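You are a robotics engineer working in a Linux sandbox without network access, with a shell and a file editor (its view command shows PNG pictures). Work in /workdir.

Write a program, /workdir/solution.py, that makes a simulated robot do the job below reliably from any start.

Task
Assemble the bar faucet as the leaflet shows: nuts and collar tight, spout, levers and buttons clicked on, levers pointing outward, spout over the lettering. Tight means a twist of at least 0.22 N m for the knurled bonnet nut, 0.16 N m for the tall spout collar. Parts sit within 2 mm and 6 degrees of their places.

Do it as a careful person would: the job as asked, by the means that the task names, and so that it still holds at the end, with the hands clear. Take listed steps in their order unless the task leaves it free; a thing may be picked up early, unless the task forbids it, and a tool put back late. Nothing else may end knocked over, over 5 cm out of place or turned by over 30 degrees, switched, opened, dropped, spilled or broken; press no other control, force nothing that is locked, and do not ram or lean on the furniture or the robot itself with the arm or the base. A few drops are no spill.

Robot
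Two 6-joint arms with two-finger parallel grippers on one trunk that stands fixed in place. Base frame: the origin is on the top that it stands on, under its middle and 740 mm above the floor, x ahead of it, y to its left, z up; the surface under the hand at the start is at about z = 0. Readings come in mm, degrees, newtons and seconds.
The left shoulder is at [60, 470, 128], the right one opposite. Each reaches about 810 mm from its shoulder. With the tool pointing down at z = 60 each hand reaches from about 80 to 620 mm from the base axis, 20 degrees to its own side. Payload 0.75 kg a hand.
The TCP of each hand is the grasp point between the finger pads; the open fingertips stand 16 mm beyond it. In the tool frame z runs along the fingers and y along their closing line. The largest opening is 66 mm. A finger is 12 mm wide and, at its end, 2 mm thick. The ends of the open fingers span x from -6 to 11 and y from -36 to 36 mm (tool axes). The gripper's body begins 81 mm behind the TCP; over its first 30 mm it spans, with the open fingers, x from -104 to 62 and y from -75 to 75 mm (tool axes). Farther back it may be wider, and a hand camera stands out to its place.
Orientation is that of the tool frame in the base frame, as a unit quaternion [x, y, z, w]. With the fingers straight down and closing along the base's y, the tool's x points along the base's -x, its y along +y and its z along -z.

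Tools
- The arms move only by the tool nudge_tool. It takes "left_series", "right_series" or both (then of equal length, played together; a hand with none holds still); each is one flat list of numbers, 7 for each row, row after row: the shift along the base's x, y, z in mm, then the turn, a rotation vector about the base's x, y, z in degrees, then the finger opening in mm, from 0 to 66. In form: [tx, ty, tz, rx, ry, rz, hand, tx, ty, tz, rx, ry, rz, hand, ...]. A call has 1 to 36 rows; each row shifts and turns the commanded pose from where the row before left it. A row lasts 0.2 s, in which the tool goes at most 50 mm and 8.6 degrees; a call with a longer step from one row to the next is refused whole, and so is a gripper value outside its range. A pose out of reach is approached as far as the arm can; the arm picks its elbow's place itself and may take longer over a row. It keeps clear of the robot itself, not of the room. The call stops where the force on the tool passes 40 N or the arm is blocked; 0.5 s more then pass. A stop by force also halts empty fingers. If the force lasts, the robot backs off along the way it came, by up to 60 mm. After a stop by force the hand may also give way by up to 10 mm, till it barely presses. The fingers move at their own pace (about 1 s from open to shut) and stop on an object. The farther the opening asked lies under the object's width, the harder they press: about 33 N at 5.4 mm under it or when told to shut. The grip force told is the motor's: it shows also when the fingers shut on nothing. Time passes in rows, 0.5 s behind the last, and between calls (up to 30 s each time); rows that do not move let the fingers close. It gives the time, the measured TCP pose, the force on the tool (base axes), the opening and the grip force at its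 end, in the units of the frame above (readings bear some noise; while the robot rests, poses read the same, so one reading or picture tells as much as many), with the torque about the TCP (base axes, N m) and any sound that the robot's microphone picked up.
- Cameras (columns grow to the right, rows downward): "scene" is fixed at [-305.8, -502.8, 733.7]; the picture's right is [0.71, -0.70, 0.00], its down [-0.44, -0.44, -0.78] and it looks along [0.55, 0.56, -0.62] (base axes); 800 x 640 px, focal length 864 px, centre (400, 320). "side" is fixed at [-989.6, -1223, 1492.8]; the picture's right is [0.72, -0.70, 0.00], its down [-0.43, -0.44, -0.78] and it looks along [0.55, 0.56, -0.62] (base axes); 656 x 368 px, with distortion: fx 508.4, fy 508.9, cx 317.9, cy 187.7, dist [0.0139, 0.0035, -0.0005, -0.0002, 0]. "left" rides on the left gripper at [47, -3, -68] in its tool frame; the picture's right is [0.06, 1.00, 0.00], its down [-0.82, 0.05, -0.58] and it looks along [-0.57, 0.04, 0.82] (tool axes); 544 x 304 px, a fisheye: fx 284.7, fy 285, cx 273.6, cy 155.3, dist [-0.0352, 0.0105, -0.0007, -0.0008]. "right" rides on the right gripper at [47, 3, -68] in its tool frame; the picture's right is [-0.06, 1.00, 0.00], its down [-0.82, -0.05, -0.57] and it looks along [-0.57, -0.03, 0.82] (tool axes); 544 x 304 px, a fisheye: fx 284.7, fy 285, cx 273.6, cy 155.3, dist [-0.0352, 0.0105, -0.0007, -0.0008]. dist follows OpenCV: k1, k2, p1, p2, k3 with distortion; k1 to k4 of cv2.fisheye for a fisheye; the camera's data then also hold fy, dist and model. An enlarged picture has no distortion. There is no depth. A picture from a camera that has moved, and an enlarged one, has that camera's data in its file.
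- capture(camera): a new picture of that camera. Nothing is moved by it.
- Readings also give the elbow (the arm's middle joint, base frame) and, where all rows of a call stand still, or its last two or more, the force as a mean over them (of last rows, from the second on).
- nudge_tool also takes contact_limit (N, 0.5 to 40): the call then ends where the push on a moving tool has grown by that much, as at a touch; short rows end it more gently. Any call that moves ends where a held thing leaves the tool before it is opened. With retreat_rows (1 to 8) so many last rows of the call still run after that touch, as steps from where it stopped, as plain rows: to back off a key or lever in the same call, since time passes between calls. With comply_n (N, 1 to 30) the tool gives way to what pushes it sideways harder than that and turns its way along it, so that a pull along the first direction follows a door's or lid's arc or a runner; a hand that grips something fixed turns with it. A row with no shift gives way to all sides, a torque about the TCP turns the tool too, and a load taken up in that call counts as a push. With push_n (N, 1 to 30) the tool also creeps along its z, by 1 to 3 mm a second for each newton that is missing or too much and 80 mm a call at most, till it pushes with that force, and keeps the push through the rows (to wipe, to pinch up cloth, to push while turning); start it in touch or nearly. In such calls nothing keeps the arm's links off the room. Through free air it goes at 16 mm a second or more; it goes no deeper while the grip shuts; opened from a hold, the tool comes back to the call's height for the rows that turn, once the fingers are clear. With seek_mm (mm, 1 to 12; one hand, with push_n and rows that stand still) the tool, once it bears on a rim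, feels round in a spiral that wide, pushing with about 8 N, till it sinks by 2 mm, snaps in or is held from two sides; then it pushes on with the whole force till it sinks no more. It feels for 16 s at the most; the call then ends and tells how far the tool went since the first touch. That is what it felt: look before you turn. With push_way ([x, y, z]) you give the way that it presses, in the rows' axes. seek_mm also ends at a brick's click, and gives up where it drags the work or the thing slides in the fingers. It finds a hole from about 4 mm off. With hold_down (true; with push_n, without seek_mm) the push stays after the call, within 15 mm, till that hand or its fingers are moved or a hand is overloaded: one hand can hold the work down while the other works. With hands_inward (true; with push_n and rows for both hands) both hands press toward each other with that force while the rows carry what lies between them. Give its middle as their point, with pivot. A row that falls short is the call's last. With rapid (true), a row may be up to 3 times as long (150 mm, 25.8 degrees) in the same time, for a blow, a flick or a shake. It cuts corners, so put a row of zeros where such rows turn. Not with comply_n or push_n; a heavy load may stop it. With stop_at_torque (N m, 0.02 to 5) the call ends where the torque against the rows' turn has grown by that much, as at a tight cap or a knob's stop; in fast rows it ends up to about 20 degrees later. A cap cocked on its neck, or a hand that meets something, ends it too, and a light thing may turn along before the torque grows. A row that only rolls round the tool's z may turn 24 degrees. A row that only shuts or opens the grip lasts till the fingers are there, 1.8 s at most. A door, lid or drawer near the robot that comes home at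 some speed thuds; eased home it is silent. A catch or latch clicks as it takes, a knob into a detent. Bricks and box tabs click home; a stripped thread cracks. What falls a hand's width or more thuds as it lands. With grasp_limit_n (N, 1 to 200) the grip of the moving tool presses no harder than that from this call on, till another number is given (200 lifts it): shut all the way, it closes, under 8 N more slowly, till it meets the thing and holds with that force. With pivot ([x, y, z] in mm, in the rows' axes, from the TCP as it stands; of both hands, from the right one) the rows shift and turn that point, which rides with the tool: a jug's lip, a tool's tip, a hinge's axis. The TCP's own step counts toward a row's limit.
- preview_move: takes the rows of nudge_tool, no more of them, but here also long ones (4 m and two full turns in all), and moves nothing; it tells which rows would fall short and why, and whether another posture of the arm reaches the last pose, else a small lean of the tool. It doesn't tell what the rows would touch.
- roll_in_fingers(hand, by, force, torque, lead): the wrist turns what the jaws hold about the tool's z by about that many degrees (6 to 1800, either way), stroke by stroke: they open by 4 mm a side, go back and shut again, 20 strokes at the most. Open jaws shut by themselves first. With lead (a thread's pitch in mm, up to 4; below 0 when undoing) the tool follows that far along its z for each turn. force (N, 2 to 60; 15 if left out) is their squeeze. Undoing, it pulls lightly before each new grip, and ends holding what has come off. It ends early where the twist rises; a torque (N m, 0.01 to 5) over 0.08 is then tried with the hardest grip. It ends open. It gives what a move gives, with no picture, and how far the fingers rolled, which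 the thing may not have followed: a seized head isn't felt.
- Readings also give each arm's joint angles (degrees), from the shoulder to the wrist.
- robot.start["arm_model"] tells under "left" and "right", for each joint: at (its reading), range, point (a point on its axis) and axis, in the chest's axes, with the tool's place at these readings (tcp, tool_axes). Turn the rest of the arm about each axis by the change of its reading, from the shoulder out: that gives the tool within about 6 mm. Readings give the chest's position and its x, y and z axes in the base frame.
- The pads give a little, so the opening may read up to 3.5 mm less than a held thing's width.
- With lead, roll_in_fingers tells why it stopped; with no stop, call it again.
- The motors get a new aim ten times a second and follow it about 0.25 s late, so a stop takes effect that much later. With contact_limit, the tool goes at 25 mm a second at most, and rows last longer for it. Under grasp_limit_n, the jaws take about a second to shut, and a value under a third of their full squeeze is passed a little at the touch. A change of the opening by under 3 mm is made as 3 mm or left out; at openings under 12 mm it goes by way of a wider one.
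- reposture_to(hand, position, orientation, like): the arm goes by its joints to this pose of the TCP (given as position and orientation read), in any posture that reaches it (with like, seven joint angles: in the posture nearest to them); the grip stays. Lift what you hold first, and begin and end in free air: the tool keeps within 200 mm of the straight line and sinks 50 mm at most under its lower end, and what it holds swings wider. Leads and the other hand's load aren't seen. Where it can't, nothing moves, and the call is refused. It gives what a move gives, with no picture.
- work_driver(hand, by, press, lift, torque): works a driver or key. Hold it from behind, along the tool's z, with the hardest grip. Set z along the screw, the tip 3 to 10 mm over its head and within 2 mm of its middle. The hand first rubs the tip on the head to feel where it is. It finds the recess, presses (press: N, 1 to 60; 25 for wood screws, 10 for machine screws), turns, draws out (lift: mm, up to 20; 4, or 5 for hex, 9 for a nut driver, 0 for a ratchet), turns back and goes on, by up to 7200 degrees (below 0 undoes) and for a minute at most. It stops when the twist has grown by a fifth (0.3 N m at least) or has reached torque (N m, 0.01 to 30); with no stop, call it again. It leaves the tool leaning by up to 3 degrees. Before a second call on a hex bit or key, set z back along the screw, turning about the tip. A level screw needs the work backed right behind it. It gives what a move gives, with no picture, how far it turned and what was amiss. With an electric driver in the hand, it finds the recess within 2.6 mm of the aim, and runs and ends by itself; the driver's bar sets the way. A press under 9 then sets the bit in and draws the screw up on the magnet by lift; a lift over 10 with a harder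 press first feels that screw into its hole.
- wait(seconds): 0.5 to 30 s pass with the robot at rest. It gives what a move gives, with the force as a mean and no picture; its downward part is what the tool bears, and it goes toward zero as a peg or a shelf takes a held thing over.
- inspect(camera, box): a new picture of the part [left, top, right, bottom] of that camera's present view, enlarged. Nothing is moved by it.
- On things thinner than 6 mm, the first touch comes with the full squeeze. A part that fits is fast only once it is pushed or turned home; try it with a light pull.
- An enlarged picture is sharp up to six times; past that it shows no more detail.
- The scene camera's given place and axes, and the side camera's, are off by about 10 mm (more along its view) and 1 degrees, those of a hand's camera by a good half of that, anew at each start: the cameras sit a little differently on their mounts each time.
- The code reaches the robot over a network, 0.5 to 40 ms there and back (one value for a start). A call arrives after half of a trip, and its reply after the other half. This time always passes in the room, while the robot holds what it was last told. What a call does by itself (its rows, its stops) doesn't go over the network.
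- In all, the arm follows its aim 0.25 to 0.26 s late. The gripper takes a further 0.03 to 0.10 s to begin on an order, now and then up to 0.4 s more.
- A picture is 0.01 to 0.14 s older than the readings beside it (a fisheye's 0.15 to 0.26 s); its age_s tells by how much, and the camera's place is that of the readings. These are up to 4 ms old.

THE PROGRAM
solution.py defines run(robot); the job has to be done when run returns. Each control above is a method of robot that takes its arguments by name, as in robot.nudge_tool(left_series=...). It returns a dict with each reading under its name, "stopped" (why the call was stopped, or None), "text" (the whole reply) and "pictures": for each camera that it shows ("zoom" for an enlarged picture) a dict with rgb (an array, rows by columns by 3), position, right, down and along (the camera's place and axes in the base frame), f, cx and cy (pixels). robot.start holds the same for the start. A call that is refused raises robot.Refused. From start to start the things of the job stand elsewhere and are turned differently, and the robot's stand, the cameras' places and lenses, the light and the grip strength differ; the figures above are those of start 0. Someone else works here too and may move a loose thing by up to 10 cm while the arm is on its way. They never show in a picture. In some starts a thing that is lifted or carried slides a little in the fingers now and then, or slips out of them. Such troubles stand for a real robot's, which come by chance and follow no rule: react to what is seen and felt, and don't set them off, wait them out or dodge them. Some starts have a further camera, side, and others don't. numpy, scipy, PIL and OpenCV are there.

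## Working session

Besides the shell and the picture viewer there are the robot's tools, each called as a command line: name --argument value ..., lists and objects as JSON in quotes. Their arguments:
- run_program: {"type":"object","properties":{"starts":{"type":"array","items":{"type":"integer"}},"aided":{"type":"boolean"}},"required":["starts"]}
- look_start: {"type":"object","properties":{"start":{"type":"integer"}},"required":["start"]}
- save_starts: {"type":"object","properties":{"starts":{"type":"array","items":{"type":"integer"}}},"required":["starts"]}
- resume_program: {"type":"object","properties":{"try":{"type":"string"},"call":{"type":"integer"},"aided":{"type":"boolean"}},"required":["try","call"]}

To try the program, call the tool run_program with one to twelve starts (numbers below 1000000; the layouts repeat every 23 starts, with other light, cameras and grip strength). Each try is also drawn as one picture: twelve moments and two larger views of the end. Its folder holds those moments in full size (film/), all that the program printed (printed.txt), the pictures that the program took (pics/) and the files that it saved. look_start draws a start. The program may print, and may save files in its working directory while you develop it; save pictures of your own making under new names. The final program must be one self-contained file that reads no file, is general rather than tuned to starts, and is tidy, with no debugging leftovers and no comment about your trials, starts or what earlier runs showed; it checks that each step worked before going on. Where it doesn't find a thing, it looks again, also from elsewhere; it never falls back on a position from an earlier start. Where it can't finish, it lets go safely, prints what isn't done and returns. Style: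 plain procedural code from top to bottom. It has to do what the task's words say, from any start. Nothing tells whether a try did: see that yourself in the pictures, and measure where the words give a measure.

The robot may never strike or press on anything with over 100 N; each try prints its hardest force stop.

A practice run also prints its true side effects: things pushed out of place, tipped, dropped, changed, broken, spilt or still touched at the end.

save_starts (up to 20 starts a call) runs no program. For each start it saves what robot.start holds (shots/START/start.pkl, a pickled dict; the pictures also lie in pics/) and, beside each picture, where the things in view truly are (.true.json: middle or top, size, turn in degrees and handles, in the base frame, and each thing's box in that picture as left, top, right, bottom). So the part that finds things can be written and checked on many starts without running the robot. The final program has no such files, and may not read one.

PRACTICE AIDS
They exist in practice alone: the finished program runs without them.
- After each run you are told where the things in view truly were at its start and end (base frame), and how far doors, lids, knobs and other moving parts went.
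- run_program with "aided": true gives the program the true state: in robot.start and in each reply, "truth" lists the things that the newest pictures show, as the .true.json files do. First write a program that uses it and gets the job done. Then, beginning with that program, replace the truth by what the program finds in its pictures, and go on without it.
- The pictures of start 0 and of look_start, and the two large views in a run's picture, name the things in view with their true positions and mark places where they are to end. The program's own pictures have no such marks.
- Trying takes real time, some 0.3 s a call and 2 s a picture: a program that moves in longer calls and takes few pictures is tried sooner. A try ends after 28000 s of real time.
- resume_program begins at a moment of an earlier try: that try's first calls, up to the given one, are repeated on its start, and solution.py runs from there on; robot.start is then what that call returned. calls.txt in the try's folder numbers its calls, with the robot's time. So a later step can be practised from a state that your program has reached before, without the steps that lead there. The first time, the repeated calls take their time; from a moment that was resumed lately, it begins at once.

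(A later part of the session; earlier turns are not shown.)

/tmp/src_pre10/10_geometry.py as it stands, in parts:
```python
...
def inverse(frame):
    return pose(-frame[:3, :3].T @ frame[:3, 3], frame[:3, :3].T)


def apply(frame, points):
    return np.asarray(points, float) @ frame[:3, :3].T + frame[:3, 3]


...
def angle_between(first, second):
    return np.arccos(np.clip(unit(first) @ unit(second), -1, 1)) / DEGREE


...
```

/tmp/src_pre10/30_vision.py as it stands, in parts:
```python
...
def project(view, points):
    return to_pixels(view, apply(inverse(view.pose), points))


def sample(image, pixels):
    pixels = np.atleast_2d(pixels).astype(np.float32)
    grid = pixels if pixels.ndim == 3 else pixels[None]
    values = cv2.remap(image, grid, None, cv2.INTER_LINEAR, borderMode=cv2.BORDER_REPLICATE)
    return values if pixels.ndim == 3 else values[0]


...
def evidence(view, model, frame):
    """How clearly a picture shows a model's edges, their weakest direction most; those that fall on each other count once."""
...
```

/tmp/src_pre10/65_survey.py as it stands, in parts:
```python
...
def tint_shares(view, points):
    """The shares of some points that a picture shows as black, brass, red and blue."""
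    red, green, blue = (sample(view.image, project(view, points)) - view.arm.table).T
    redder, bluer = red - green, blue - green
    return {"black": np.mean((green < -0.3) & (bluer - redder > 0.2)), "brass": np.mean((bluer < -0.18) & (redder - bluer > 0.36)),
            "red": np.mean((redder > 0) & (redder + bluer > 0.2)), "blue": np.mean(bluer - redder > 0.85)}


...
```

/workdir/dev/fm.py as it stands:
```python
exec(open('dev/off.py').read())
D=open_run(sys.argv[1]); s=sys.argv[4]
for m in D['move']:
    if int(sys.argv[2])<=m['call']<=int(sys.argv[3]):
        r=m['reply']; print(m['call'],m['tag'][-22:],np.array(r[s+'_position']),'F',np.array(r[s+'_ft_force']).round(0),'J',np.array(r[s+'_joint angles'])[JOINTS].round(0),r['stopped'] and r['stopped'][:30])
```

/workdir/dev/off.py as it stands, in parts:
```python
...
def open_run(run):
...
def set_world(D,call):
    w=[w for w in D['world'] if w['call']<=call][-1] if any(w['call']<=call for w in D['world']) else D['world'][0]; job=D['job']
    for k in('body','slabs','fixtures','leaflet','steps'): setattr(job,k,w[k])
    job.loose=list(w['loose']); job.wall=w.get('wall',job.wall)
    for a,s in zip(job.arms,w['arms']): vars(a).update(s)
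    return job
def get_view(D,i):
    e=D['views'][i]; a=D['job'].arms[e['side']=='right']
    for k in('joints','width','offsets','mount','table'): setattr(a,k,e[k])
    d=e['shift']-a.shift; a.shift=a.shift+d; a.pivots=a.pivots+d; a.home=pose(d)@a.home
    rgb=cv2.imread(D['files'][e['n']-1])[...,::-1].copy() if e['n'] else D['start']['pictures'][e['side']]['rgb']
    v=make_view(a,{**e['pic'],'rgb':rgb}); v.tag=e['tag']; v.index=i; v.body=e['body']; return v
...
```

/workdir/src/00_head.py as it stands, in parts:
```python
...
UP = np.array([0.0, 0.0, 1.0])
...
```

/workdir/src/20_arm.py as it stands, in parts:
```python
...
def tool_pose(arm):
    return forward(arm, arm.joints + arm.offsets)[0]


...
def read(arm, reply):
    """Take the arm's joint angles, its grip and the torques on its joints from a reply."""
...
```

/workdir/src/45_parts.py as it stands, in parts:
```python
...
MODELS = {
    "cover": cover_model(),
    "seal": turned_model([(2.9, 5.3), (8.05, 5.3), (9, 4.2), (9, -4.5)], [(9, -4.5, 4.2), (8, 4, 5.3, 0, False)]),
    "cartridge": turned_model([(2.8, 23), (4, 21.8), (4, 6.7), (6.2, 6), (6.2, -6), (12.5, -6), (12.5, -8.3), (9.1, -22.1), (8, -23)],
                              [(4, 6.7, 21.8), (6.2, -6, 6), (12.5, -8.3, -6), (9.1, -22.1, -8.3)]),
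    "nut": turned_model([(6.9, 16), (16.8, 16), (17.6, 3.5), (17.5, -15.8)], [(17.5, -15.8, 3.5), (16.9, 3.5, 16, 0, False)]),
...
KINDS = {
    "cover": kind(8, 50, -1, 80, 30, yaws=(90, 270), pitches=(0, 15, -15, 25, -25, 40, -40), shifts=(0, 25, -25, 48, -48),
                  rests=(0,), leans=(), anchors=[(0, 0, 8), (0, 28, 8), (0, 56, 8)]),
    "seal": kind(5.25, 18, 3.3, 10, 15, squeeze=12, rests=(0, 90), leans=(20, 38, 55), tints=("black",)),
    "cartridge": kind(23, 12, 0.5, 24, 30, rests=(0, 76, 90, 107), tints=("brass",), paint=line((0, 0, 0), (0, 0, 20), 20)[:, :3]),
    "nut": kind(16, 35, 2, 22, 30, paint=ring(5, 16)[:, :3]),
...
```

```bash
cd /workdir; cp -r src /tmp/src_040; grep -c "pop" runs/040*/log.txt | tr '\n' ' '; ./lg 040_start45 745 905 190 | grep -v -E "sight_body|fit asm|free_hand|recover|regain" | head -90; grep -h "identify.*lever" runs/040_start45/log.txt | head -8 | cut -c1-150
```

```text
runs/040_start31/log.txt:0 runs/040_start32/log.txt:0 runs/040_start33/log.txt:0 runs/040_start34/log.txt:0 runs/040_start36/log.txt:0 runs/040_start40/log.txt:0 runs/040_start42/log.txt:0 runs/040_start45/log.txt:0 runs/040_start48/log.txt:0 runs/040_start59/log.txt:0 runs/040_start65/log.txt:0 runs/040_start68/log.txt:0 #745 v270 -> sink True [0.5 51. 30.3] tilt 0 yaw 90 w 26.9 tq [0.6 0.5 -2.7 -0.1 0.4 -0.1]
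#747 v270 check <lever 1> right
#749 v272 -> check_part [-0.2 50.6 30. ] tilt 0 yaw 90
#749 v272 click_on <lever 1>
#749 v272 stand_over <lever 1> [3.5 0. 15. ] 39 0
#757 v273 !! heard: snap
#758 v273 -> press_home True tip [-0.7 50.9 38.7]
#760 v273 check <lever 1> left
#762 v275 -> check_part [-0. 50.9 30.1] tilt 0 yaw 90
#762 v275 carry_out <lever -1>
#762 v275 -> plan_for plan right cost -1 slant 50 place [170. -45. 13.8] tilt 0 yaw -150
#762 v275 examine right (blue lever [369.9 -378.3 12.5] tilt 88 yaw -26 m2.1)
#765 v276 TROUBLE the lever is no longer there @ carry_out/fetch/examine/lose
#770 v278 carry_out <lever -1>
#774 v280 -> identify at [370. -376.] (blue lever [369.6 -378. 13.1] tilt 89 yaw -26 m2.6) cpu 1.8
#778 v284 -> plan_for plan right cost -1 slant 50 place [170. -30. 13.8] tilt 0 yaw -150
#778 v284 examine right (blue lever [369.6 -378. 13.1] tilt 89 yaw -26 m2.6)
#780 v285 TROUBLE the lever is no longer there @ carry_out/fetch/examine/lose
#785 v287 carry_out <lever -1>
#789 v289 -> identify at [372. -376.] (blue lever [369.7 -378.2 13.6] tilt 89 yaw -26 m2.6) cpu 1.7
#793 v293 -> plan_for plan right cost -1 slant 50 place [155. 15. 13.8] tilt 0 yaw -150
#793 v293 examine right (blue lever [369.7 -378.2 13.6] tilt 89 yaw -26 m2.6)
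#795 v294 TROUBLE the lever is no longer there @ carry_out/fetch/examine/lose
#800 v296 carry_out <lever -1>
#804 v298 -> identify at [376. -378.] (blue lever [369.5 -378.1 13.1] tilt 89 yaw -26 m2.6) cpu 2.0
#808 v302 -> plan_for plan right cost -1 slant 50 place [155. 15. 13.8] tilt 0 yaw -150
#808 v302 examine right (blue lever [369.5 -378.1 13.1] tilt 89 yaw -26 m2.6)
#810 v303 TROUBLE the lever is no longer there @ carry_out/fetch/examine/lose
#815 v305 carry_out <lever -1>
#819 v307 -> identify at [362. -376.] (blue lever [369.6 -378.1 13.4] tilt 89 yaw -26 m2.6) cpu 1.5
#824 v312 -> plan_for plan right cost -1 slant 50 place [155. 15. 13.8] tilt 0 yaw -150
#824 v312 examine right (blue lever [369.6 -378.1 13.4] tilt 89 yaw -26 m2.6)
#826 v313 TROUBLE the lever is no longer there @ carry_out/fetch/examine/lose
#831 v315 carry_out <lever -1>
#841 v322 -> identify at [382. -382.] (blue lever [370.4 -378.3 14.2] tilt 88 yaw -25 m2.6) cpu 1.9
#847 v328 -> plan_for plan right cost -1 slant 50 place [170. -45. 13.8] tilt 0 yaw -150
#847 v328 examine right (blue lever [370.4 -378.3 14.2] tilt 88 yaw -25 m2.6)
#849 v329 TROUBLE the lever is no longer there @ carry_out/fetch/examine/lose
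#854 v331 carry_out <lever -1>
#858 v333 -> identify at [362. -376.] (blue lever [369.8 -378.1 13.2] tilt 89 yaw -26 m2.6) cpu 1.9
#863 v338 -> plan_for plan right cost -1 slant 50 place [155. 15. 13.8] tilt 0 yaw -150
#863 v338 examine right (blue lever [369.8 -378.1 13.2] tilt 89 yaw -26 m2.6)
#865 v339 TROUBLE the lever is no longer there @ carry_out/fetch/examine/lose
#870 v341 carry_out <lever -1>
#874 v343 -> identify at [374. -376.] (blue lever [369.7 -378.2 13.6] tilt 89 yaw -26 m2.6) cpu 1.8
#876 v345 -> plan_for plan right cost -1 slant 50 place [155. 15. 13.8] tilt 0 yaw -150
#876 v345 examine right (blue lever [369.7 -378.2 13.6] tilt 89 yaw -26 m2.6)
#878 v346 TROUBLE the lever is no longer there @ carry_out/fetch/examine/lose
#883 v348 carry_out <lever -1>
#895 v357 -> identify at [382. -382.] (blue lever [371.3 -379.1 16.6] tilt 85 yaw -24 m2.4) cpu 1.8
#901 v363 -> plan_for plan right cost -1 slant 40 place [170. -45. 13.8] tilt 0 yaw -150
#901 v363 examine right (blue lever [371.3 -379.1 16.6] tilt 85 yaw -24 m2.4)
#903 v364 -> identify at [371.3 -379.1] (blue lever [369.6 -378.3 13.2] tilt 89 yaw -26 m2.6) cpu 1.6
#97 v56     -> identify at [ 312. -224.] (red lever [ 315.9 -225.5   24.2] tilt 0 yaw 89 m4.3) cpu 1.5
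#109 v66     -> identify at [ 382. -380.] (blue lever [ 369.9 -378.3   12.5] tilt 88 yaw -26 m2.1) cpu 2.3
#717 v259     -> identify at [ 315.9 -225.5] (red lever [ 315.3 -225.1   24.9] tilt 1 yaw 91 m3.9) cpu 1.2
#774 v280      -> identify at [ 370. -376.] (blue lever [ 369.6 -378.    13.1] tilt 89 yaw -26 m2.6) cpu 1.8
#789 v289      -> identify at [ 372. -376.] (blue lever [ 369.7 -378.2   13.6] tilt 89 yaw -26 m2.6) cpu 1.7
#804 v298      -> identify at [ 376. -378.] (blue lever [ 369.5 -378.1   13.1] tilt 89 yaw -26 m2.6) cpu 2.0
#819 v307      -> identify at [ 362. -376.] (blue lever [ 369.6 -378.1   13.4] tilt 89 yaw -26 m2.6) cpu 1.5
#841 v322      -> identify at [ 382. -382.] (blue lever [ 370.4 -378.3   14.2] tilt 88 yaw -25 m2.6) cpu 1.9
```

```bash
cd /workdir && cat dev/sv.py; cat dev/idt.py
```

```text
# montage of a run's views: sv.py run "selection" [size] [x: no fits]; draws the best fit made on each
exec(open('dev/off.py').read())
D=open_run(sys.argv[1]); N=len(D['views']); sel=eval(sys.argv[2]); S=int(sys.argv[3]) if len(sys.argv)>3 else 300; ims=[]
if isinstance(sel,str): sel=[i for i,e in enumerate(D['views']) if sel in e['tag']]
for i in sel:
    v=get_view(D,i%N); im=draw(v,None,None); t='%d #%d %s'%(i%N,D['views'][i]['call'],v.tag[:5]+v.tag[5:].split('/')[-1])
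    fs=[f for f in D['fits'] if i%N==f['views'][-1] and f['found']]
    if fs:
        f=max(fs,key=lambda f:(f['found'].merit/100-.2)*f['found'].count**.5); t+=' %s %.2f'%(f.get('name','')[:4],f['found'].score)
        if len(sys.argv)<=4: draw(v,f['model'],f['found'].pose,im)
    ims.append(text(cv2.resize(im,(S,S*im.shape[0]//im.shape[1]),interpolation=cv2.INTER_AREA if S<im.shape[1] else cv2.INTER_CUBIC),t))
grid(ims,max(1,1500//S),'m0.png')
exec(open('dev/off.py').read())
pos,neg=pickle.load(open('/tmp/gather.pkl','rb')); half=int(sys.argv[1]); rng=np.random.default_rng(1)
runs=sorted({p[0] for p in pos})[half::2]; out=[]
for r in runs:
    D=open_run(r)
    for p in [p for p in pos if p[0]==r and (rng.random()<.55 or p[6]<2.3)]+[p for p in neg if p[0]==r and (rng.random()<.3 or 'examine' in p[3])]:
        job=set_world(D,D['views'][p[1]]['call']); v=get_view(D,p[1])
        if not any(q.kind=='spout' for q in job.loose): job.loose.append(make_part('spout',pose()))
        f=identify(job,v,p[2] if len(p)<5 or 'examine' not in p[3] else p[5][:3,3])
        out.append((p,f))
        if len(p)>4:
            if not f or f.kind!=p[4] or np.linalg.norm(f.pose[:3,3]-p[5][:3,3])>5 or angle_between(f.pose[:3,2],p[5][:3,2])>12: print('POS',p[0],p[1],p[3][-14:],p[4],p[5][:3,3],'%.0f'%angle_between(p[5][:3,2],UP),p[6],'->',f and (f.kind,f.pose[:3,3],round(angle_between(f.pose[:3,2],UP)),round(f.merit,1)),flush=True)
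        elif f: print('NEG',p[0],p[1],p[3][-14:],f.kind,f.pose[:3,3],round(angle_between(f.pose[:3,2],UP)),round(f.merit,1),flush=True)
pickle.dump(out,open('/tmp/idt%d.pkl'%half,'wb')); print(len(out))
```

```bash
cd /workdir && python dev/sv.py 040_start45 "[275,280,284,293,312,328,345,363]" 370; grep "identify at \[ 369" runs/040_start45/log.txt | head -3
```

```text
#765 v276     -> identify at [ 369.9 -378.3] None cpu 1.8
#780 v285     -> identify at [ 369.6 -378. ] None cpu 1.8
#795 v294     -> identify at [ 369.7 -378.2] None cpu 1.6
```

View /workdir/m0.png

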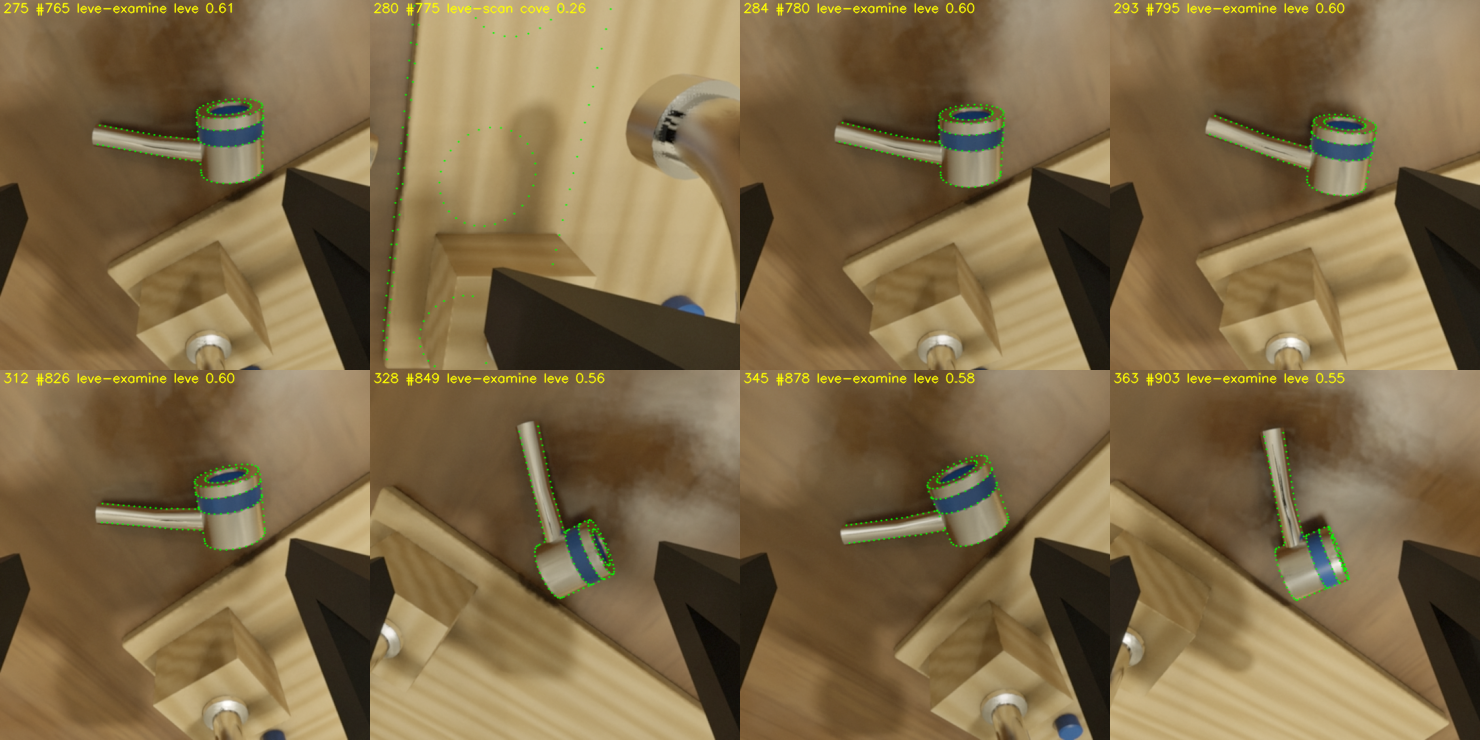

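```bash
cd /workdir && cat > /tmp/t.py <<'EOF'
exec(open('dev/off.py').read())
D=open_run('040_start45')
for i in [65,275,279,284,293,312,328,345,363]:
    job=set_world(D,D['views'][i]['call']); v=get_view(D,i)
    fs=[f for f in D['fits'] if i==f['views'][-1] and f['found'] and f.get('name')=='lever']
    if not fs: continue
    f=max(fs,key=lambda f:f['found'].merit)['found']
    pts=apply(f.pose,KINDS['lever'].paint); r,g,b=(sample(v.image,project(v,pts))-v.arm.table).T
    print(i,tint_shares(v,pts),'ev %.2f'%evidence(v,MODELS['lever'],f.pose),np.sort(b-r)[::-4][:9],v.arm.table)
EOF
python /tmp/t.py; ls /tmp/gather.pkl; ls dev
```

```text
65 {'black': np.float64(0.23214285714285715), 'brass': np.float64(0.0), 'red': np.float64(0.0), 'blue': np.float64(0.4642857142857143)} ev 2.64 [1.42 1.34 1.31 1.25 1.1  0.94 0.88 0.82 0.74] [5.01 4.8  4.44]
275 {'black': np.float64(0.26785714285714285), 'brass': np.float64(0.0), 'red': np.float64(0.0), 'blue': np.float64(0.19642857142857142)} ev 3.51 [1.25 1.19 1.11 0.53 0.4  0.37 0.35 0.31 0.29] [5.01 4.8  4.44]
279 {'black': np.float64(0.32142857142857145), 'brass': np.float64(0.0), 'red': np.float64(0.0), 'blue': np.float64(0.2857142857142857)} ev 3.07 [1.29 1.21 1.15 1.01 0.8  0.54 0.45 0.44 0.42] [5.01 4.8  4.44]
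284 {'black': np.float64(0.2857142857142857), 'brass': np.float64(0.0), 'red': np.float64(0.0), 'blue': np.float64(0.16071428571428573)} ev 3.47 [1.23 1.19 1.02 0.46 0.38 0.37 0.33 0.31 0.29] [5.01 4.8  4.44]
293 {'black': np.float64(0.25), 'brass': np.float64(0.0), 'red': np.float64(0.0), 'blue': np.float64(0.17857142857142858)} ev 3.41 [1.27 1.21 1.18 0.58 0.38 0.37 0.33 0.31 0.28] [5.01 4.8  4.44]
312 {'black': np.float64(0.26785714285714285), 'brass': np.float64(0.0), 'red': np.float64(0.0), 'blue': np.float64(0.17857142857142858)} ev 3.47 [1.26 1.2  1.15 0.51 0.41 0.37 0.35 0.32 0.3 ] [5.01 4.8  4.44]
328 {'black': np.float64(0.30357142857142855), 'brass': np.float64(0.0), 'red': np.float64(0.0), 'blue': np.float64(0.17857142857142858)} ev 3.14 [1.22 1.2  1.06 0.62 0.41 0.38 0.38 0.37 0.35] [5.01 4.8  4.44]
345 {'black': np.float64(0.30357142857142855), 'brass': np.float64(0.0), 'red': np.float64(0.0), 'blue': np.float64(0.17857142857142858)} ev 3.12 [1.24 1.17 1.08 0.56 0.4  0.36 0.35 0.33 0.3 ] [5.01 4.8  4.44]
363 {'black': np.float64(0.19642857142857142), 'brass': np.float64(0.0), 'red': np.float64(0.0), 'blue': np.float64(0.375)} ev 3.12 [1.42 1.37 1.28 1.24 1.13 0.85 0.67 0.53 0.51] [5.01 4.8  4.44]
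/tmp/gather.pkl
Tb_scene1.pkl
_rs.py
a1.py
a2.py
a3.py
a4.py
a5.py
a6.py
a7.py
a8.py
a9.py
armx.py
b1.py
b2.py
b3.py
b4.py
b5.py
b6.py
b7.py
ba.py
br.py
br2.py
c1.py
c2.py
c25.py
c3.py
c4.py
c5.py
c6.py
cal.py
cal006.pkl
cfit.py
ck.py
d1.py
d2.py
d3.py
dist.py
dz.py
e1.py
e2.py
e3.py
e4.py
e5.py
ed.py
f1.py
f2.py
f3.py
f4.py
f5.py
f6.py
few.py
fm.py
g1.py
g2.py
g3.py
g4.py
g5.py
gather.py
harness.py
harness_old.py
id3.py
idt.py
jr.py
kin.py
mc.py
mf.py
mo.py
ms.py
mv.py
off.py
off_old.py
oldcal.pkl
pf.py
pfit.py
ph.py
pl.py
plot.py
pr.py
pr2.py
rel.py
rr.py
rs.py
show.py
sp.py
sp2.py
sv.py
t1.py
v1.py
v2.py
vis.py
w3.py
wl.py
ws.py
ws2.py
ws3.py
x1.py
x2.py
x3.py
x4.py
x5.py
x6.py
x7.py
x8.py
xlib.py
xprobe.py
```

```bash
cd /workdir && ./lg 040_start65 345 400 190 | grep -v -E "sight_body|fit asm|free_hand|recover|regain" | head -40; echo; ./lg 040_start68 372 425 190 | grep -v -E "sight_body|fit asm|free_hand|recover|regain" | head -40
```

```text
#350 v173 -> plan_for plan right cost -1 slant 45 place [185. -15. 23.] tilt 0 yaw -150
#350 v173 examine right ( cartridge [185.3 15.5 12.4] tilt 90 yaw -120 m2.3)
#353 v174 -> identify at [185.3 15.5] ( cartridge [183.8 17.3 12.3] tilt 91 yaw -120 m2.9) cpu 1.6
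#357 v178 -> examine ( cartridge [183.8 17.3 12.3] tilt 91 yaw -120 m2.9) cpu 5.9
#357 v178 -> plan_for plan right cost -1 slant 45 place [185. -15. 23.] tilt 0 yaw -150
#357 v178 take_hold right ( cartridge [183.8 17.3 12.3] tilt 91 yaw -120 m2.9) grip [0. 10.8 8.4] sl45 open 32
#359 v179 fit cartridge 0.66 n125 moved [0.6 -0.7 -0.9 0.2 0.3 0.1]
#362 v180 fit cartridge 0.64 n117 moved [-0.2 -0.2 -1.1 -0. -0. 0.2]
#365 v180 TROUBLE the fingers missed the cartridge @ carry_out/fetch/take_hold/lose
#370 v182 carry_out <cartridge -1>
#374 v184 -> identify at [164. 28.] ( cartridge [183.8 16.4 12.6] tilt 91 yaw -120 m2.7) cpu 1.2
#374 v184 -> plan_for plan right cost -1 slant 45 place [185. 0. 23.] tilt 0 yaw -150
#374 v184 examine right ( cartridge [183.8 16.4 12.6] tilt 91 yaw -120 m2.7)
#377 v185 -> identify at [183.8 16.4] ( cartridge [183.5 16.8 12.4] tilt 91 yaw -120 m3.1) cpu 1.7
#381 v189 -> examine ( cartridge [183.5 16.8 12.4] tilt 91 yaw -120 m3.1) cpu 6.5
#381 v189 -> plan_for plan right cost -1 slant 45 place [185. 0. 23.] tilt 0 yaw -150
#381 v189 take_hold right ( cartridge [183.5 16.8 12.4] tilt 91 yaw -120 m3.1) grip [-0. 10.8 8.4] sl45 open 32
#383 v190 fit cartridge 0.67 n124 moved [0.7 -0.3 -0.8 0.2 0.3 0.2]
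#387 v191 fit cartridge 0.63 n117 moved [0.1 -0.3 0. -0. -0.1 0. ]
#390 v191 -> take_hold w 11.0 tq [-0.1 -2.1 0.3 0.1 -0.4 -0. ]
#392 v192 fit cartridge 0.50 n58 moved [1.6 -1. 0.1 -0.5 0.1 0.8]
#392 v192 -> sight_held True [-0.1 -0. 14. ] z [7.1 -0.1 -7.1]
#392 v192 set_down right [185. 0. 23.] tilt 0 yaw -150
#394 v193 fit cartridge 0.61 n57 moved [0. -0.2 1.2 0. 0.4 -0.2]
#394 v193 -> sight_held True [0.6 -0.1 13. ] z [7. -0.1 -7.1]

#376 v187 -> plan_for plan right cost 14 slant 0 place False cpu 4.8
#376 v187 examine right ( cartridge [185.4 15.4 23. ] tilt 0 yaw 0 m2.9)
#379 v188 -> identify at [185.4 15.4] ( cartridge [185.4 16.9 23.2] tilt 0 yaw -0 m3.1) cpu 1.2
#380 v189 -> examine ( cartridge [185.4 16.9 23.2] tilt 0 yaw -0 m3.1) cpu 1.4
#380 v189 -> plan_for plan right cost 14 slant 0 place False cpu 3.2
#380 v189 take_hold right ( cartridge [185.4 16.9 23.2] tilt 0 yaw -0 m3.1) grip [0.9 3.2 12.5] sl0 open 32
#382 v190 fit cartridge 0.62 n118 moved [0.4 -0.1 -0.1 -0.2 -0. 0. ]
#386 v191 fit cartridge 0.58 n120 moved [-0.4 -0.5 -0.8 -0.2 0.1 -0. ]
#390 v191 TROUBLE the fingers missed the cartridge @ carry_out/fetch/take_hold/lose
#395 v193 carry_out <cartridge -1>
#399 v195 -> identify at [176. 14.] ( cartridge [183.3 13.2 22.8] tilt 0 yaw -0 m2.9) cpu 1.0
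#400 v196 -> plan_for plan right cost 15 slant 0 place False cpu 4.2
#400 v196 examine right ( cartridge [183.3 13.2 22.8] tilt 0 yaw -0 m2.9)
#403 v197 -> identify at [183.3 13.2] ( cartridge [183.1 14.5 23. ] tilt 0 yaw -0 m3.2) cpu 1.1
#404 v198 -> examine ( cartridge [183.1 14.5 23. ] tilt 0 yaw -0 m3.2) cpu 1.3
#404 v198 -> plan_for plan right cost 15 slant 0 place False cpu 3.4
#404 v198 take_hold right ( cartridge [183.1 14.5 23. ] tilt 0 yaw -0 m3.2) grip [-0.9 3.2 12.5] sl0 open 32
#406 v199 fit cartridge 0.58 n115 moved [0. 0.1 0.3 -0.2 0.1 -0. ]
#410 v200 fit cartridge 0.60 n120 moved [-0.3 0.2 -0.3 0.1 -0. 0. ]
#413 v200 -> take_hold w 10.8 tq [-0. -2.1 -2.1 -0.2 0.1 -0.1]
#415 v201 fit cartridge 0.61 n86 moved [-0.1 0.1 -0.5 -0.2 0.1 -0. ]
#415 v201 -> sight_held True [2.8 0.1 11.8] z [-0. -0. -10.]
#418 v203 fit cartridge 0.60 n86 moved [0.2 0.2 -0.6 -0.5 0.2 -0. ]
#418 v203 -> sight_held True [2.6 0.1 12.4] z [-0.1 0. -10. ]
#422 v204 fit cartridge 0.64 n85 moved [0. 0.1 -0.1 -0.1 0.1 -0. ]
#422 v204 -> sight_held True [2.5 0.1 12.5] z [-0.1 -0. -10. ]
#423 v204 -> bring_over [-0.2 -51.3 25.4] tilt 1 yaw -45
```

```bash
cd /workdir && cat > dev/th.py <<'EOF'
# th.py RUNS...: where the pinch lands on each part (part's axes) when the fingers shut, and the width
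exec(open('dev/off.py').read())
kind=sys.argv[1]
for d in sorted(sum((glob.glob('runs/'+r) for r in sys.argv[2:]),[])):
    D=open_run(d.split('/')[1]); M=D['move']
    for m in M:
        if 'take_hold' in m['tag'] and 'grasp_limit_n' in m['args'] and m['tag'].startswith(kind[:4]):
            job=set_world(D,m['call']); s='left' if 'left_series' in m['args'] else 'right'; arm=job.arms[s=='right']
            f=[f for f in D['fits'] if f.get('name')==kind and D['views'][f['views'][-1]]['call']<m['call'] and f['found']][-1]['found'].pose
            prev=[x for x in M if x['call']<m['call']][-1]; read(arm,prev['reply']); T0=inverse(f)@tool_pose(arm)
            read(arm,m['reply']); T=inverse(f)@tool_pose(arm)
            corners=apply(T,[(-1.6,0,14.7),(8.6,0,14.7)])
            print(d[5:],m['call'],'tilt %3.0f slant %3.0f'%(angle_between(f[:3,2],UP),angle_between(T[:3,2],-UP)),'pinch',apply(T0,KINDS[kind].pinch).round(1),apply(T,KINDS[kind].pinch).round(1),'lowest tip z %.1f'%corners[:,2].min(),'w',arm.width,'MISS' if abs(arm.width-KINDS[kind].width+1)>4 else '')
EOF
python dev/th.py cartridge '040*'; python dev/fm.py 040_start68 384 392 right;  grep -n "!!" runs/040_start68/log.txt runs/040_start31/log.txt | grep -v snap | cut -c1-220
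```

```text
040_start31 367 tilt   0 slant   0 pinch [ 0.3 -0.3  0.9] [ 0.7  0.5 -0.2] lowest tip z -2.9 w 10.8 
040_start31 400 tilt   0 slant   0 pinch [ 0.7 -0.4  0.1] [ 0.7 -0.3 -0.3] lowest tip z -3.0 w 10.8 
040_start31 423 tilt   0 slant   0 pinch [-0.5  0.3  1.2] [-0.9 -0.2  0.3] lowest tip z -2.4 w 10.8 
040_start32 304 tilt   0 slant   1 pinch [-1.3 -0.1  2. ] [-1.  -0.4  1.3] lowest tip z -1.5 w 11.2 
040_start32 333 tilt   0 slant   1 pinch [-0.5 -0.   1.8] [-0.6  0.1  1.3] lowest tip z -1.4 w 10.8 
040_start32 357 tilt   0 slant   1 pinch [ 0.5 -0.3 -0.8] [ 1.  -1.5 -2.4] lowest tip z -5.1 w 11.2 
040_start33 308 tilt   0 slant   0 pinch [-1.  -0.9  0. ] [-0.5 -0.9  0.2] lowest tip z -2.5 w 11.0 
040_start33 340 tilt   0 slant   0 pinch [-0.3 -0.5 -0.9] [-0.3 -0.4 -0.9] lowest tip z -3.6 w 10.9 
040_start34 310 tilt   0 slant   0 pinch [ 0.1 -0.4  1.7] [-0.2 -0.3  1.4] lowest tip z -1.3 w 11.0 
040_start34 341 tilt   0 slant   0 pinch [-0.1 -0.2  1.5] [ 0.4 -0.4  1.7] lowest tip z -1.0 w 10.6 
040_start34 366 tilt   0 slant   0 pinch [ 0.1 -0.  -0. ] [ 0.  0. -1.] lowest tip z -3.7 w 10.8 
040_start36 340 tilt   0 slant   0 pinch [-0.2  1.  -1. ] [ 0.7  0.3 -1. ] lowest tip z -3.7 w 10.9 
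040_start36 373 tilt 107 slant  89 pinch [ 0.5 -1.6  5.6] [ 1.3 -2.5  4.6] lowest tip z -0.8 w 10.9 
040_start36 397 tilt  90 slant  45 pinch [ 0.5 -0.2  1.3] [ 1.3 -0.9  1.6] lowest tip z -3.8 w 11.1 
040_start36 422 tilt   0 slant   0 pinch [1.2 0.7 0.2] [0.8 1.6 0.5] lowest tip z -2.3 w 10.9 
040_start40 330 tilt   0 slant   0 pinch [ 0.1 -0.4  0.9] [ 0.5 -0.6  1. ] lowest tip z -1.7 w 10.9 
040_start40 361 tilt   0 slant   0 pinch [ 0.2 -0.1  0. ] [ 0.2  0.5 -0.3] lowest tip z -3.1 w 10.9 
040_start40 386 tilt   0 slant   1 pinch [ 1.   0.2 -0.2] [ 1.1 -0.3 -0.4] lowest tip z -3.1 w 10.9 
040_start42 333 tilt   0 slant   1 pinch [-0.5  0.6 -1.2] [-0.5  0.3 -1.1] lowest tip z -3.9 w 11.0 
040_start42 363 tilt 108 slant  75 pinch [ 0.  -0.7  3.7] [ 0.8 -1.3  3.1] lowest tip z -2.4 w 11.0 
040_start42 391 tilt  90 slant  45 pinch [ 0.5 -1.   1.6] [ 0.3 -0.9  1.9] lowest tip z -3.5 w 11.0 
040_start42 419 tilt   0 slant   0 pinch [-0.3  0.2 -0.8] [-0.3 -0.1 -1.4] lowest tip z -4.1 w 11.0 
040_start45 311 tilt   1 slant   0 pinch [0.7 0.8 1.9] [1.1 1.7 1.5] lowest tip z -1.2 w 10.9 
040_start45 347 tilt   0 slant   1 pinch [-0.7 -0.4 -0.7] [-0.9 -0.8 -0.6] lowest tip z -3.3 w 10.9 
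040_start45 374 tilt   0 slant   1 pinch [-0.3 -1.  -1.2] [-0.1 -0.7 -1.2] lowest tip z -4.0 w 10.9 
040_start48 313 tilt   0 slant   0 pinch [-0.8  1.2 -0.7] [-1.   1.4 -1.1] lowest tip z -3.8 w 10.9 
040_start48 347 tilt   0 slant   1 pinch [0.4 0.3 1.2] [-0.1  0.8 -1.3] lowest tip z -4.0 w 10.9 
040_start48 372 tilt   0 slant   0 pinch [ 1.  -0.1  0.1] [ 1.2 -0.2 -0.2] lowest tip z -2.9 w 11.0 
040_start59 332 tilt   0 slant   0 pinch [0.2 0.6 0.6] [ 0.1  0.7 -0.2] lowest tip z -3.0 w 10.9 
040_start59 369 tilt 108 slant  90 pinch [-0.7 -0.7  6.9] [-0.8 -0.3  7. ] lowest tip z 1.7 w 10.9 
040_start59 393 tilt  90 slant  45 pinch [-0.5 -0.4  1.9] [-0.7 -0.6  2.1] lowest tip z -3.3 w 10.9 
040_start59 418 tilt   0 slant   0 pinch [-0.6  0.1  0.6] [-0.7  0.   0.3] lowest tip z -2.4 w 10.9 
040_start65 303 tilt   0 slant   0 pinch [-0.6  0.2 -0.5] [-0.3  0.1 -1.4] lowest tip z -4.1 w 11.0 
040_start65 338 tilt 108 slant  75 pinch [0.3 0.8 3.7] [0.4 0.2 3.9] lowest tip z -1.5 w 11.0 
040_start65 365 tilt  90 slant  45 pinch [0.2 0.8 0.9] [0.2 0.6 0.7] lowest tip z -4.7 w 23.3 MISS
040_start65 390 tilt  90 slant  45 pinch [ 0.6 -0.4  2.1] [ 0.8 -0.9  2.2] lowest tip z -3.2 w 11.0 
040_start65 417 tilt   0 slant   0 pinch [-0.   0.   0.2] [ 0.6 -0.6 -0.1] lowest tip z -2.8 w 11.0 
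040_start68 329 tilt   1 slant   0 pinch [-0.2 -0.1 -0.4] [-1.2  0.6 -0.6] lowest tip z -3.4 w 11.0 
040_start68 366 tilt   0 slant   0 pinch [-0.8  0.1  0.8] [-0.8  0.3  0.5] lowest tip z -2.2 w 11.0 
040_start68 390 tilt   0 slant   0 pinch [-1.1  0.3 -2.2] [-1.5  0.1 -2.6] lowest tip z -5.3 w 23.4 MISS
040_start68 413 tilt   0 slant   0 pinch [-0.4 -0.   1.9] [-0.6 -0.8 -0.3] lowest tip z -3.1 w 10.8 
384 cart-1:fetch/take_hold [177.8  21.9  56.3] F [1. 4. 7.] J [76. 33. 75.  2. 70.  1.] None
385 cart-1:fetch/take_hold [175.5  21.1  52.3] F [ -5. -22.  -2.] J [76. 34. 75.  2. 71.  1.] None
387 cart-1:fetch/take_hold [176.4  23.   41. ] F [-2. -3.  4.] J [76. 35. 75.  2. 70.  1.] None
388 cart-1:fetch/take_hold [177.5  23.8  39.1] F [0. 4. 6.] J [76. 35. 75.  3. 69.  1.] None
389 cart-1:fetch/take_hold [175.2  22.4  34.1] F [3. 6. 6.] J [76. 35. 76.  2. 68.  1.] None
390 cart-1:fetch/take_hold [174.8  22.3  33.7] F [-1.  0.  4.] J [76. 35. 76.  3. 68.  1.] None
391 rt-1:recover/free_hand [174.8  21.5  32.9] F [1. 8. 4.] J [76. 35. 76.  2. 68.  1.] None
392 rt-1:recover/free_hand [174.1  24.1  88.8] F [ 1. -2. -9.] J [76. 32. 69.  2. 78.  2.] None
runs/040_start68/log.txt:362:#514 v225     !! stopped in row 19 (left hand): the torque grew by the amount asked
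runs/040_start68/log.txt:416:#624 v243     !! stopped in row 25 (right hand): the torque grew by the amount asked
runs/040_start68/log.txt:428:#635 v245     !! stopped in row 12 (right hand): the force on the tool passed its limit at 40 N (the readings are from after the stop)
runs/040_start68/log.txt:490:#738 v268     !! stopped in row 25 (left hand): the torque grew by the amount asked
runs/040_start31/log.txt:371:#519 v225     !! stopped in row 21 (left hand): the torque grew by the amount asked
runs/040_start31/log.txt:430:#607 v248     !! stopped in row 22 (right hand): the torque grew by the amount asked
runs/040_start31/log.txt:572:#810 v298     !! stopped in row 15 (right hand): the torque grew by the amount asked
```

```bash
cd /workdir && grep -A1 '"cartridge": kind' /tmp/src_039/45_parts.py; python dev/th.py cartridge '039*' '037*' | awk '$4<3 && $6<10' | sed 's/.*lowest tip z //' | sort -n | awk '{printf "%s/%s ", $1,$3}'; echo; ./lg 040_start68 615 645 190; python dev/fm.py 040_start68 622 638 right; grep -n "passed" runs/040_start31/log.txt runs/040_start31/calls.txt | head -3 | cut -c1-250
```

```text
    "cartridge": kind(23, 12, -0.5, 24, 30, rests=(0, 75, 105), tints=("brass",), paint=line((0, 0, 0), (0, 0, 20), 20)[:, :3]),
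    "nut": kind(16, 35, 2, 22, 30, paint=ring(5, 16)[:, :3]),
-5.8/11.0 -5.6/10.9 -5.5/10.8 -5.5/11.0 -5.2/10.9 -5.2/11.0 -5.0/10.9 -4.9/11.0 -4.8/11.0 -4.6/11.1 -4.6/11.1 -4.4/10.6 -4.4/10.9 -4.3/10.9 -4.3/10.9 -4.1/10.7 -4.1/11.0 -4.1/11.1 -4.1/11.2 -4.0/10.8 -4.0/10.9 -3.9/10.6 -3.9/10.9 -3.8/11.0 -3.7/10.9 -3.7/10.9 -3.6/10.9 -3.5/10.9 -3.4/10.8 -3.4/10.8 -3.4/10.9 -3.4/10.9 -3.3/10.7 -3.3/10.9 -3.3/11.0 -3.2/11.0 -3.2/11.0 -3.2/11.2 -3.1/10.8 -3.1/11.0 -3.1/11.1 -3.0/10.8 -2.9/10.9 -2.8/11.0 -2.8/11.1 -2.7/10.7 -2.6/10.9 -2.4/11.0 -2.3/10.8 -2.3/10.9 -2.2/10.9 -2.0/11.0 
#615 v242 -> stroke False turned 973
#619 v243 fit asm 0.58 n496 moved [-0.4 -0.6 -0.6 0. -0. -0.2]
#619 v243 -> sight_body [324. 15.7 71.6] tilt 0 yaw 2
#624 v243 !! stopped in row 25 (right hand): the torque grew by the amount asked
#629 v243 -> stroke True turned 1092
#632 v243 check <nut -1> right
#633 v244 fit asm 0.60 n646 moved [0.2 0.2 0.4 -0.1 -0.1 -0.1]
#633 v244 -> sight_body [324.2 15.9 72. ] tilt 0 yaw 2
#634 v245 fit asm 0.54 n85 moved [0.2 -0.2 0.1 -0.2 -0.2 0. ]
#634 v245 -> check_part [0.2 -51. -1.9] tilt 0 yaw 120
#634 v245 carry_out <collar 0>
#634 v245 -> plan_for plan right cost -1 slant 55 place [185. -15. 22.] tilt 0 yaw -150
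#634 v245 examine right ( collar [453.9 -52.3 18.6] tilt 90 yaw -36 m2.6)
#635 v245 !! stopped in row 12 (right hand): the force on the tool passed its limit at 40 N (the readings are from after the stop)
#636 v246 -> identify at [453.9 -52.3] ( collar [453.5 -51.9 17.6] tilt 90 yaw -36 m3.2) cpu 1.0
#638 v248 -> examine ( collar [453.5 -51.9 17.6] tilt 90 yaw -36 m3.2) cpu 2.2
#638 v248 -> plan_for plan right cost -1 slant 55 place [185. -15. 22.] tilt 0 yaw -150
#638 v248 take_hold right ( collar [453.5 -51.9 17.6] tilt 90 yaw -36 m3.2) grip [0. 7.9 19.6] sl55 open 55
#641 v249 fit collar 0.51 n144 moved [-1. -0.4 -0.1 -0.7 0.5 -0.2]
#645 v250 fit collar 0.50 n137 moved [-0. -0.1 -0.4 -0.1 0.1 0.1]
622 1:carry_out/screw_down [317.1 -33.6  83.6] F [11. 20. 15.] J [  59.   32.   71.    2.   76. -160.] None
623 ut-1:screw_down/stroke [316.8 -33.1  83.3] F [11. 19. 14.] J [  59.   32.   71.    3.   76. -113.] None
624 ut-1:screw_down/stroke [317.8 -32.2  82.9] F [-4. -6.  0.] J [ 58.  32.  71.   3.  75. -42.] stopped in row 25 (right hand)
625 ut-1:screw_down/stroke [317.8 -32.3  82.8] F [0. 4. 6.] J [ 58.  32.  71.   3.  75. -43.] None
626 ut-1:screw_down/stroke [317.8 -32.3  82.8] F [ 7. 12. 10.] J [ 58.  32.  71.   3.  75. -42.] None
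627 ut-1:screw_down/stroke [317.8 -32.2  82.8] F [12. 18. 12.] J [ 58.  32.  71.   3.  75. -42.] None
628 ut-1:screw_down/stroke [317.8 -32.2  82.8] F [ 9. 14. 12.] J [ 58.  32.  71.   3.  75. -41.] None
629 ut-1:screw_down/stroke [317.8 -32.3  82.8] F [2. 4. 7.] J [ 58.  32.  71.   3.  75. -41.] None
630 1:carry_out/screw_down [317.8 -32.3  82.9] F [ 5.  9. -1.] J [ 58.  32.  71.   3.  75. -41.] None
631 1:carry_out/screw_down [316.9 -33.   82.8] F [4. 8. 0.] J [ 58.  32.  71.   3.  75. -41.] None
632 1:carry_out/screw_down [315.9 -37.  140.4] F [-0. -1. -9.] J [ 58.  30.  64.   3.  86. -40.] None
635 coll0:fetch/examine [447.1 -52.5 100.3] F [4. 5. 1.] J [ 46.  49.  38.   2.  92. -52.] stopped in row 12 (right hand)
runs/040_start31/log.txt:752:#1007 v362     !! heard: snap | stopped in row 6 (right hand): the force on the tool passed its limit at 40 N (the readings are from after the stop)
```

```bash
cd /workdir && ./lg 040_start31 655 770 170 | grep -v -E "sight_body|fit asm|free_hand|regain|fit collar" | head -60; echo;  ./lg 040_start34 615 715 170 | grep -v -E "sight_body|fit asm|free_hand|regain|fit collar" | head -50
```

```text
#659 v256 -> take_hold w 34.3 tq [0.4 -1.1 -1.8 0.1 0.1 0.1]
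#661 v257 -> sight_held True [7.3 -0.1 13.6] z [9.6 0. 2.7]
#661 v257 set_down right [125. -120. 17.4] tilt 90 yaw -30
#663 v258 -> sight_held True [7.3 -0.2 13.7] z [9.6 0. 2.6]
#669 v258 -> plan_for plan right cost 61 slant 35 place False
#669 v258 examine right ( collar [125. -119.8 17.4] tilt 90 yaw -30 m3.2)
#671 v259 -> identify at [125. -119.8] ( collar [127.1 -122. 17.5] tilt 90 yaw -30 m2.4) cpu 1.0
#674 v262 -> examine ( collar [127.1 -122. 17.5] tilt 90 yaw -30 m2.4) cpu 3.5
#674 v262 -> plan_for plan right cost 61 slant 35 place False
#674 v262 take_hold right ( collar [127.1 -122. 17.5] tilt 90 yaw -30 m2.4) grip [-0. 9.6 17.9] sl35 open 55
#684 v264 -> take_hold w 33.6 tq [-0.1 -1. -0.3 -0.1 -0.4 -0.1]
#686 v265 -> sight_held True [-4.5 0.1 19.3] z [6.4 -0.1 -7.7]
#690 v267 -> sight_held True [-4.9 -0.1 19.3] z [6.5 -0.1 -7.6]
#693 v268 -> sight_held True [-4.9 -0.2 19.3] z [6.6 0. -7.5]
#695 v268 -> bring_over [0.1 -0. 24.4] tilt 0 yaw 180 cpu 1.6
#697 v268 -> sink False [0.6 2.1 23.6] tilt 1 yaw 180 w 33.2 tq [-0.3 -4.6 -2.2 0.1 0.3 0.1]
#699 v269 -> sight_held True [-5. -0.4 19.5] z [6.7 0.2 -7.5]
#702 v271 -> sight_held True [-5.1 -0.6 19.4] z [6.7 0.3 -7.4]
#705 v272 -> sight_held True [-5. -0.7 19.3] z [6.7 0.4 -7.4]
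#707 v272 -> bring_over [-0.2 -0. 24.8] tilt 0 yaw 180
#709 v272 -> sink False [1.4 1.6 23.3] tilt 1 yaw 180 w 33.2 tq [-0.1 -4.4 -1.2 0.3 -0.3 0.2]
#711 v273 -> sight_held True [-5. -0.8 19.6] z [6.6 0.6 -7.5] cpu 1.3
#714 v275 -> sight_held True [-5.2 -1.2 19.7] z [6.7 0.9 -7.4] cpu 1.2
#717 v276 -> sight_held True [-4.9 -1.5 19.3] z [6.7 0.9 -7.4] cpu 1.0
#719 v276 -> bring_over [-0. -0.3 23.9] tilt 0 yaw 180 cpu 2.5
#721 v276 -> sink False [0.3 1.9 23.1] tilt 1 yaw 180 w 33.2 tq [-0.4 -5.3 -4. 0.1 0.6 0.1]
#723 v277 -> sight_held True [-5.6 -1.5 19.8] z [6.8 1.1 -7.2] cpu 1.1
#723 v277 recover <collar 0>
#728 v279 put_away right
#730 v280 -> sight_held True [-5.3 -1.6 18.8] z [7. 1. -7.] cpu 1.0
#730 v280 set_down right [127.8 -122.6 17.6] tilt 90 yaw -30
#732 v281 -> sight_held True [-5.4 -1.4 19.5] z [6.9 0.8 -7.2] cpu 1.2
#738 v281 carry_out <collar 0>
#738 v281 -> plan_for plan right cost 67 slant 45 place False
#738 v281 examine right ( collar [127.6 -122.6 17.6] tilt 90 yaw -30 m2.4)
#740 v282 -> identify at [127.6 -122.6] ( collar [124.2 -120.9 17.7] tilt 90 yaw -27 m2.6) cpu 1.1
#743 v285 -> examine ( collar [124.2 -120.9 17.7] tilt 90 yaw -27 m2.6) cpu 4.1
#743 v285 -> plan_for plan right cost 72 slant 45 place False
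#743 v285 take_hold right ( collar [124.2 -120.9 17.7] tilt 90 yaw -27 m2.6) grip [-0. 6.2 20.8] sl45 open 55
#753 v287 -> take_hold w 33.6 tq [-0. -1. 2.2 -0.1 0.3 -0.1]
#755 v288 -> sight_held True [9.9 -0.1 18.2] z [-7. 0. -7.2]
#759 v290 -> sight_held True [10. -0.1 18.3] z [-7. -0. -7.2]
#762 v291 -> sight_held True [10. -0.1 18.3] z [-7. -0. -7.2]
#765 v291 -> bring_over [0.4 0.3 24.4] tilt 0 yaw -180 cpu 1.9
#768 v291 -> sink True [0.4 0.2 8.7] tilt 0 yaw 180 w 33.6 tq [-0.5 -2.1 -1.6 -0.1 0.5 -0. ]
#770 v291 check <collar 0> right

#616 v248 -> plan_for plan right cost 68 slant 35 place False
#616 v248 examine right ( collar [185.7 1. 17.4] tilt 90 yaw -30 m2.7)
#618 v249 -> identify at [185.7 1. ] ( collar [188.1 0.4 17. ] tilt 89 yaw -30 m2.3) cpu 1.0
#619 v250 -> examine ( collar [188.1 0.4 17. ] tilt 89 yaw -30 m2.3) cpu 1.1
#619 v250 -> plan_for plan right cost 69 slant 35 place False
#619 v250 take_hold right ( collar [188.1 0.4 17. ] tilt 89 yaw -30 m2.3) grip [-0. 9.6 17.9] sl35 open 55
#628 v252 -> take_hold w 33.4 tq [0.3 -1.4 1. 0.1 -0.2 0.1]
#630 v253 -> sight_held True [-0.2 0.3 18.5] z [6.3 -0.1 -7.8]
#634 v255 -> sight_held True [-0.4 0.6 18.8] z [6.3 -0.3 -7.7]
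#637 v256 -> sight_held True [-0.5 0.7 18.9] z [6.4 -0.3 -7.7]
#640 v256 -> bring_over [0.8 0.2 24.4] tilt 0 yaw 180
#642 v256 -> sink False [0.7 2.4 23.7] tilt 1 yaw 180 w 33.2 tq [0.1 -3.5 -4.2 -0. 0.3 -0.1]
#644 v257 -> sight_held True [0. 0.8 19. ] z [6.2 -0.5 -7.8]
#647 v259 -> sight_held True [0. 1. 19.2] z [6.2 -0.6 -7.8]
#650 v260 -> sight_held True [-0. 1.1 19.2] z [6.2 -0.6 -7.8]
#655 v260 -> bring_over [-0.1 0.6 24.2] tilt 0 yaw 180
#657 v260 -> sink False [1.3 2. 23.5] tilt 1 yaw 180 w 33.2 tq [0.3 -5.3 -4.7 -0.1 0.4 -0.1]
#659 v261 -> sight_held True [-0.1 1.1 19. ] z [6.4 -0.6 -7.7] cpu 1.2
#662 v263 -> sight_held True [0. 1.1 19. ] z [6.3 -0.6 -7.7] cpu 1.2
#665 v264 -> sight_held True [0.3 1.3 19.1] z [6.2 -0.7 -7.8]
#667 v264 -> bring_over [-0. -0.1 24.5] tilt 0 yaw -180 cpu 1.6
#669 v264 -> sink False [1. 2.5 23.7] tilt 1 yaw -180 w 33.2 tq [-0.5 -5.6 -4.4 -0.1 0.3 -0.1]
#671 v265 -> sight_held True [-0.2 0.8 18.7] z [6.5 -0.4 -7.6] cpu 1.0
#671 v265 recover <collar 0>
#676 v267 put_away right
#678 v268 -> sight_held True [-0.5 0.7 18.6] z [6.6 -0.4 -7.5] cpu 1.1
#678 v268 set_down right [188.5 -0.5 17.6] tilt 90 yaw -30
#680 v269 -> sight_held True [-0. 0.5 19. ] z [6.5 -0.2 -7.6] cpu 1.3
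#686 v269 carry_out <collar 0>
#686 v269 -> plan_for plan right cost 77 slant 45 place False
#686 v269 examine right ( collar [188.5 0.1 17.6] tilt 90 yaw -30 m2.3)
#688 v270 -> identify at [188.5 0.1] ( collar [188.1 1.5 16.5] tilt 89 yaw -32 m2.4) cpu 1.2
#689 v271 -> examine ( collar [188.1 1.5 16.5] tilt 89 yaw -32 m2.4) cpu 1.4
#689 v271 -> plan_for plan right cost 74 slant 45 place False
#689 v271 take_hold right ( collar [188.1 1.5 16.5] tilt 89 yaw -32 m2.4) grip [-0. 6.2 20.8] sl45 open 55
#700 v273 -> take_hold w 33.2 tq [-0. -1.8 1. -0.1 -0.4 -0. ]
#702 v274 -> sight_held True [9.3 0.4 18.5] z [-7. -0.2 -7.1]
#706 v276 -> sight_held True [9.4 0.4 18.5] z [-7. -0.2 -7.2]
#709 v277 -> sight_held True [9.4 0.4 18.5] z [-7. -0.2 -7.2]
#713 v277 -> bring_over [0.9 0.2 24.2] tilt 1 yaw -180 cpu 1.0
```

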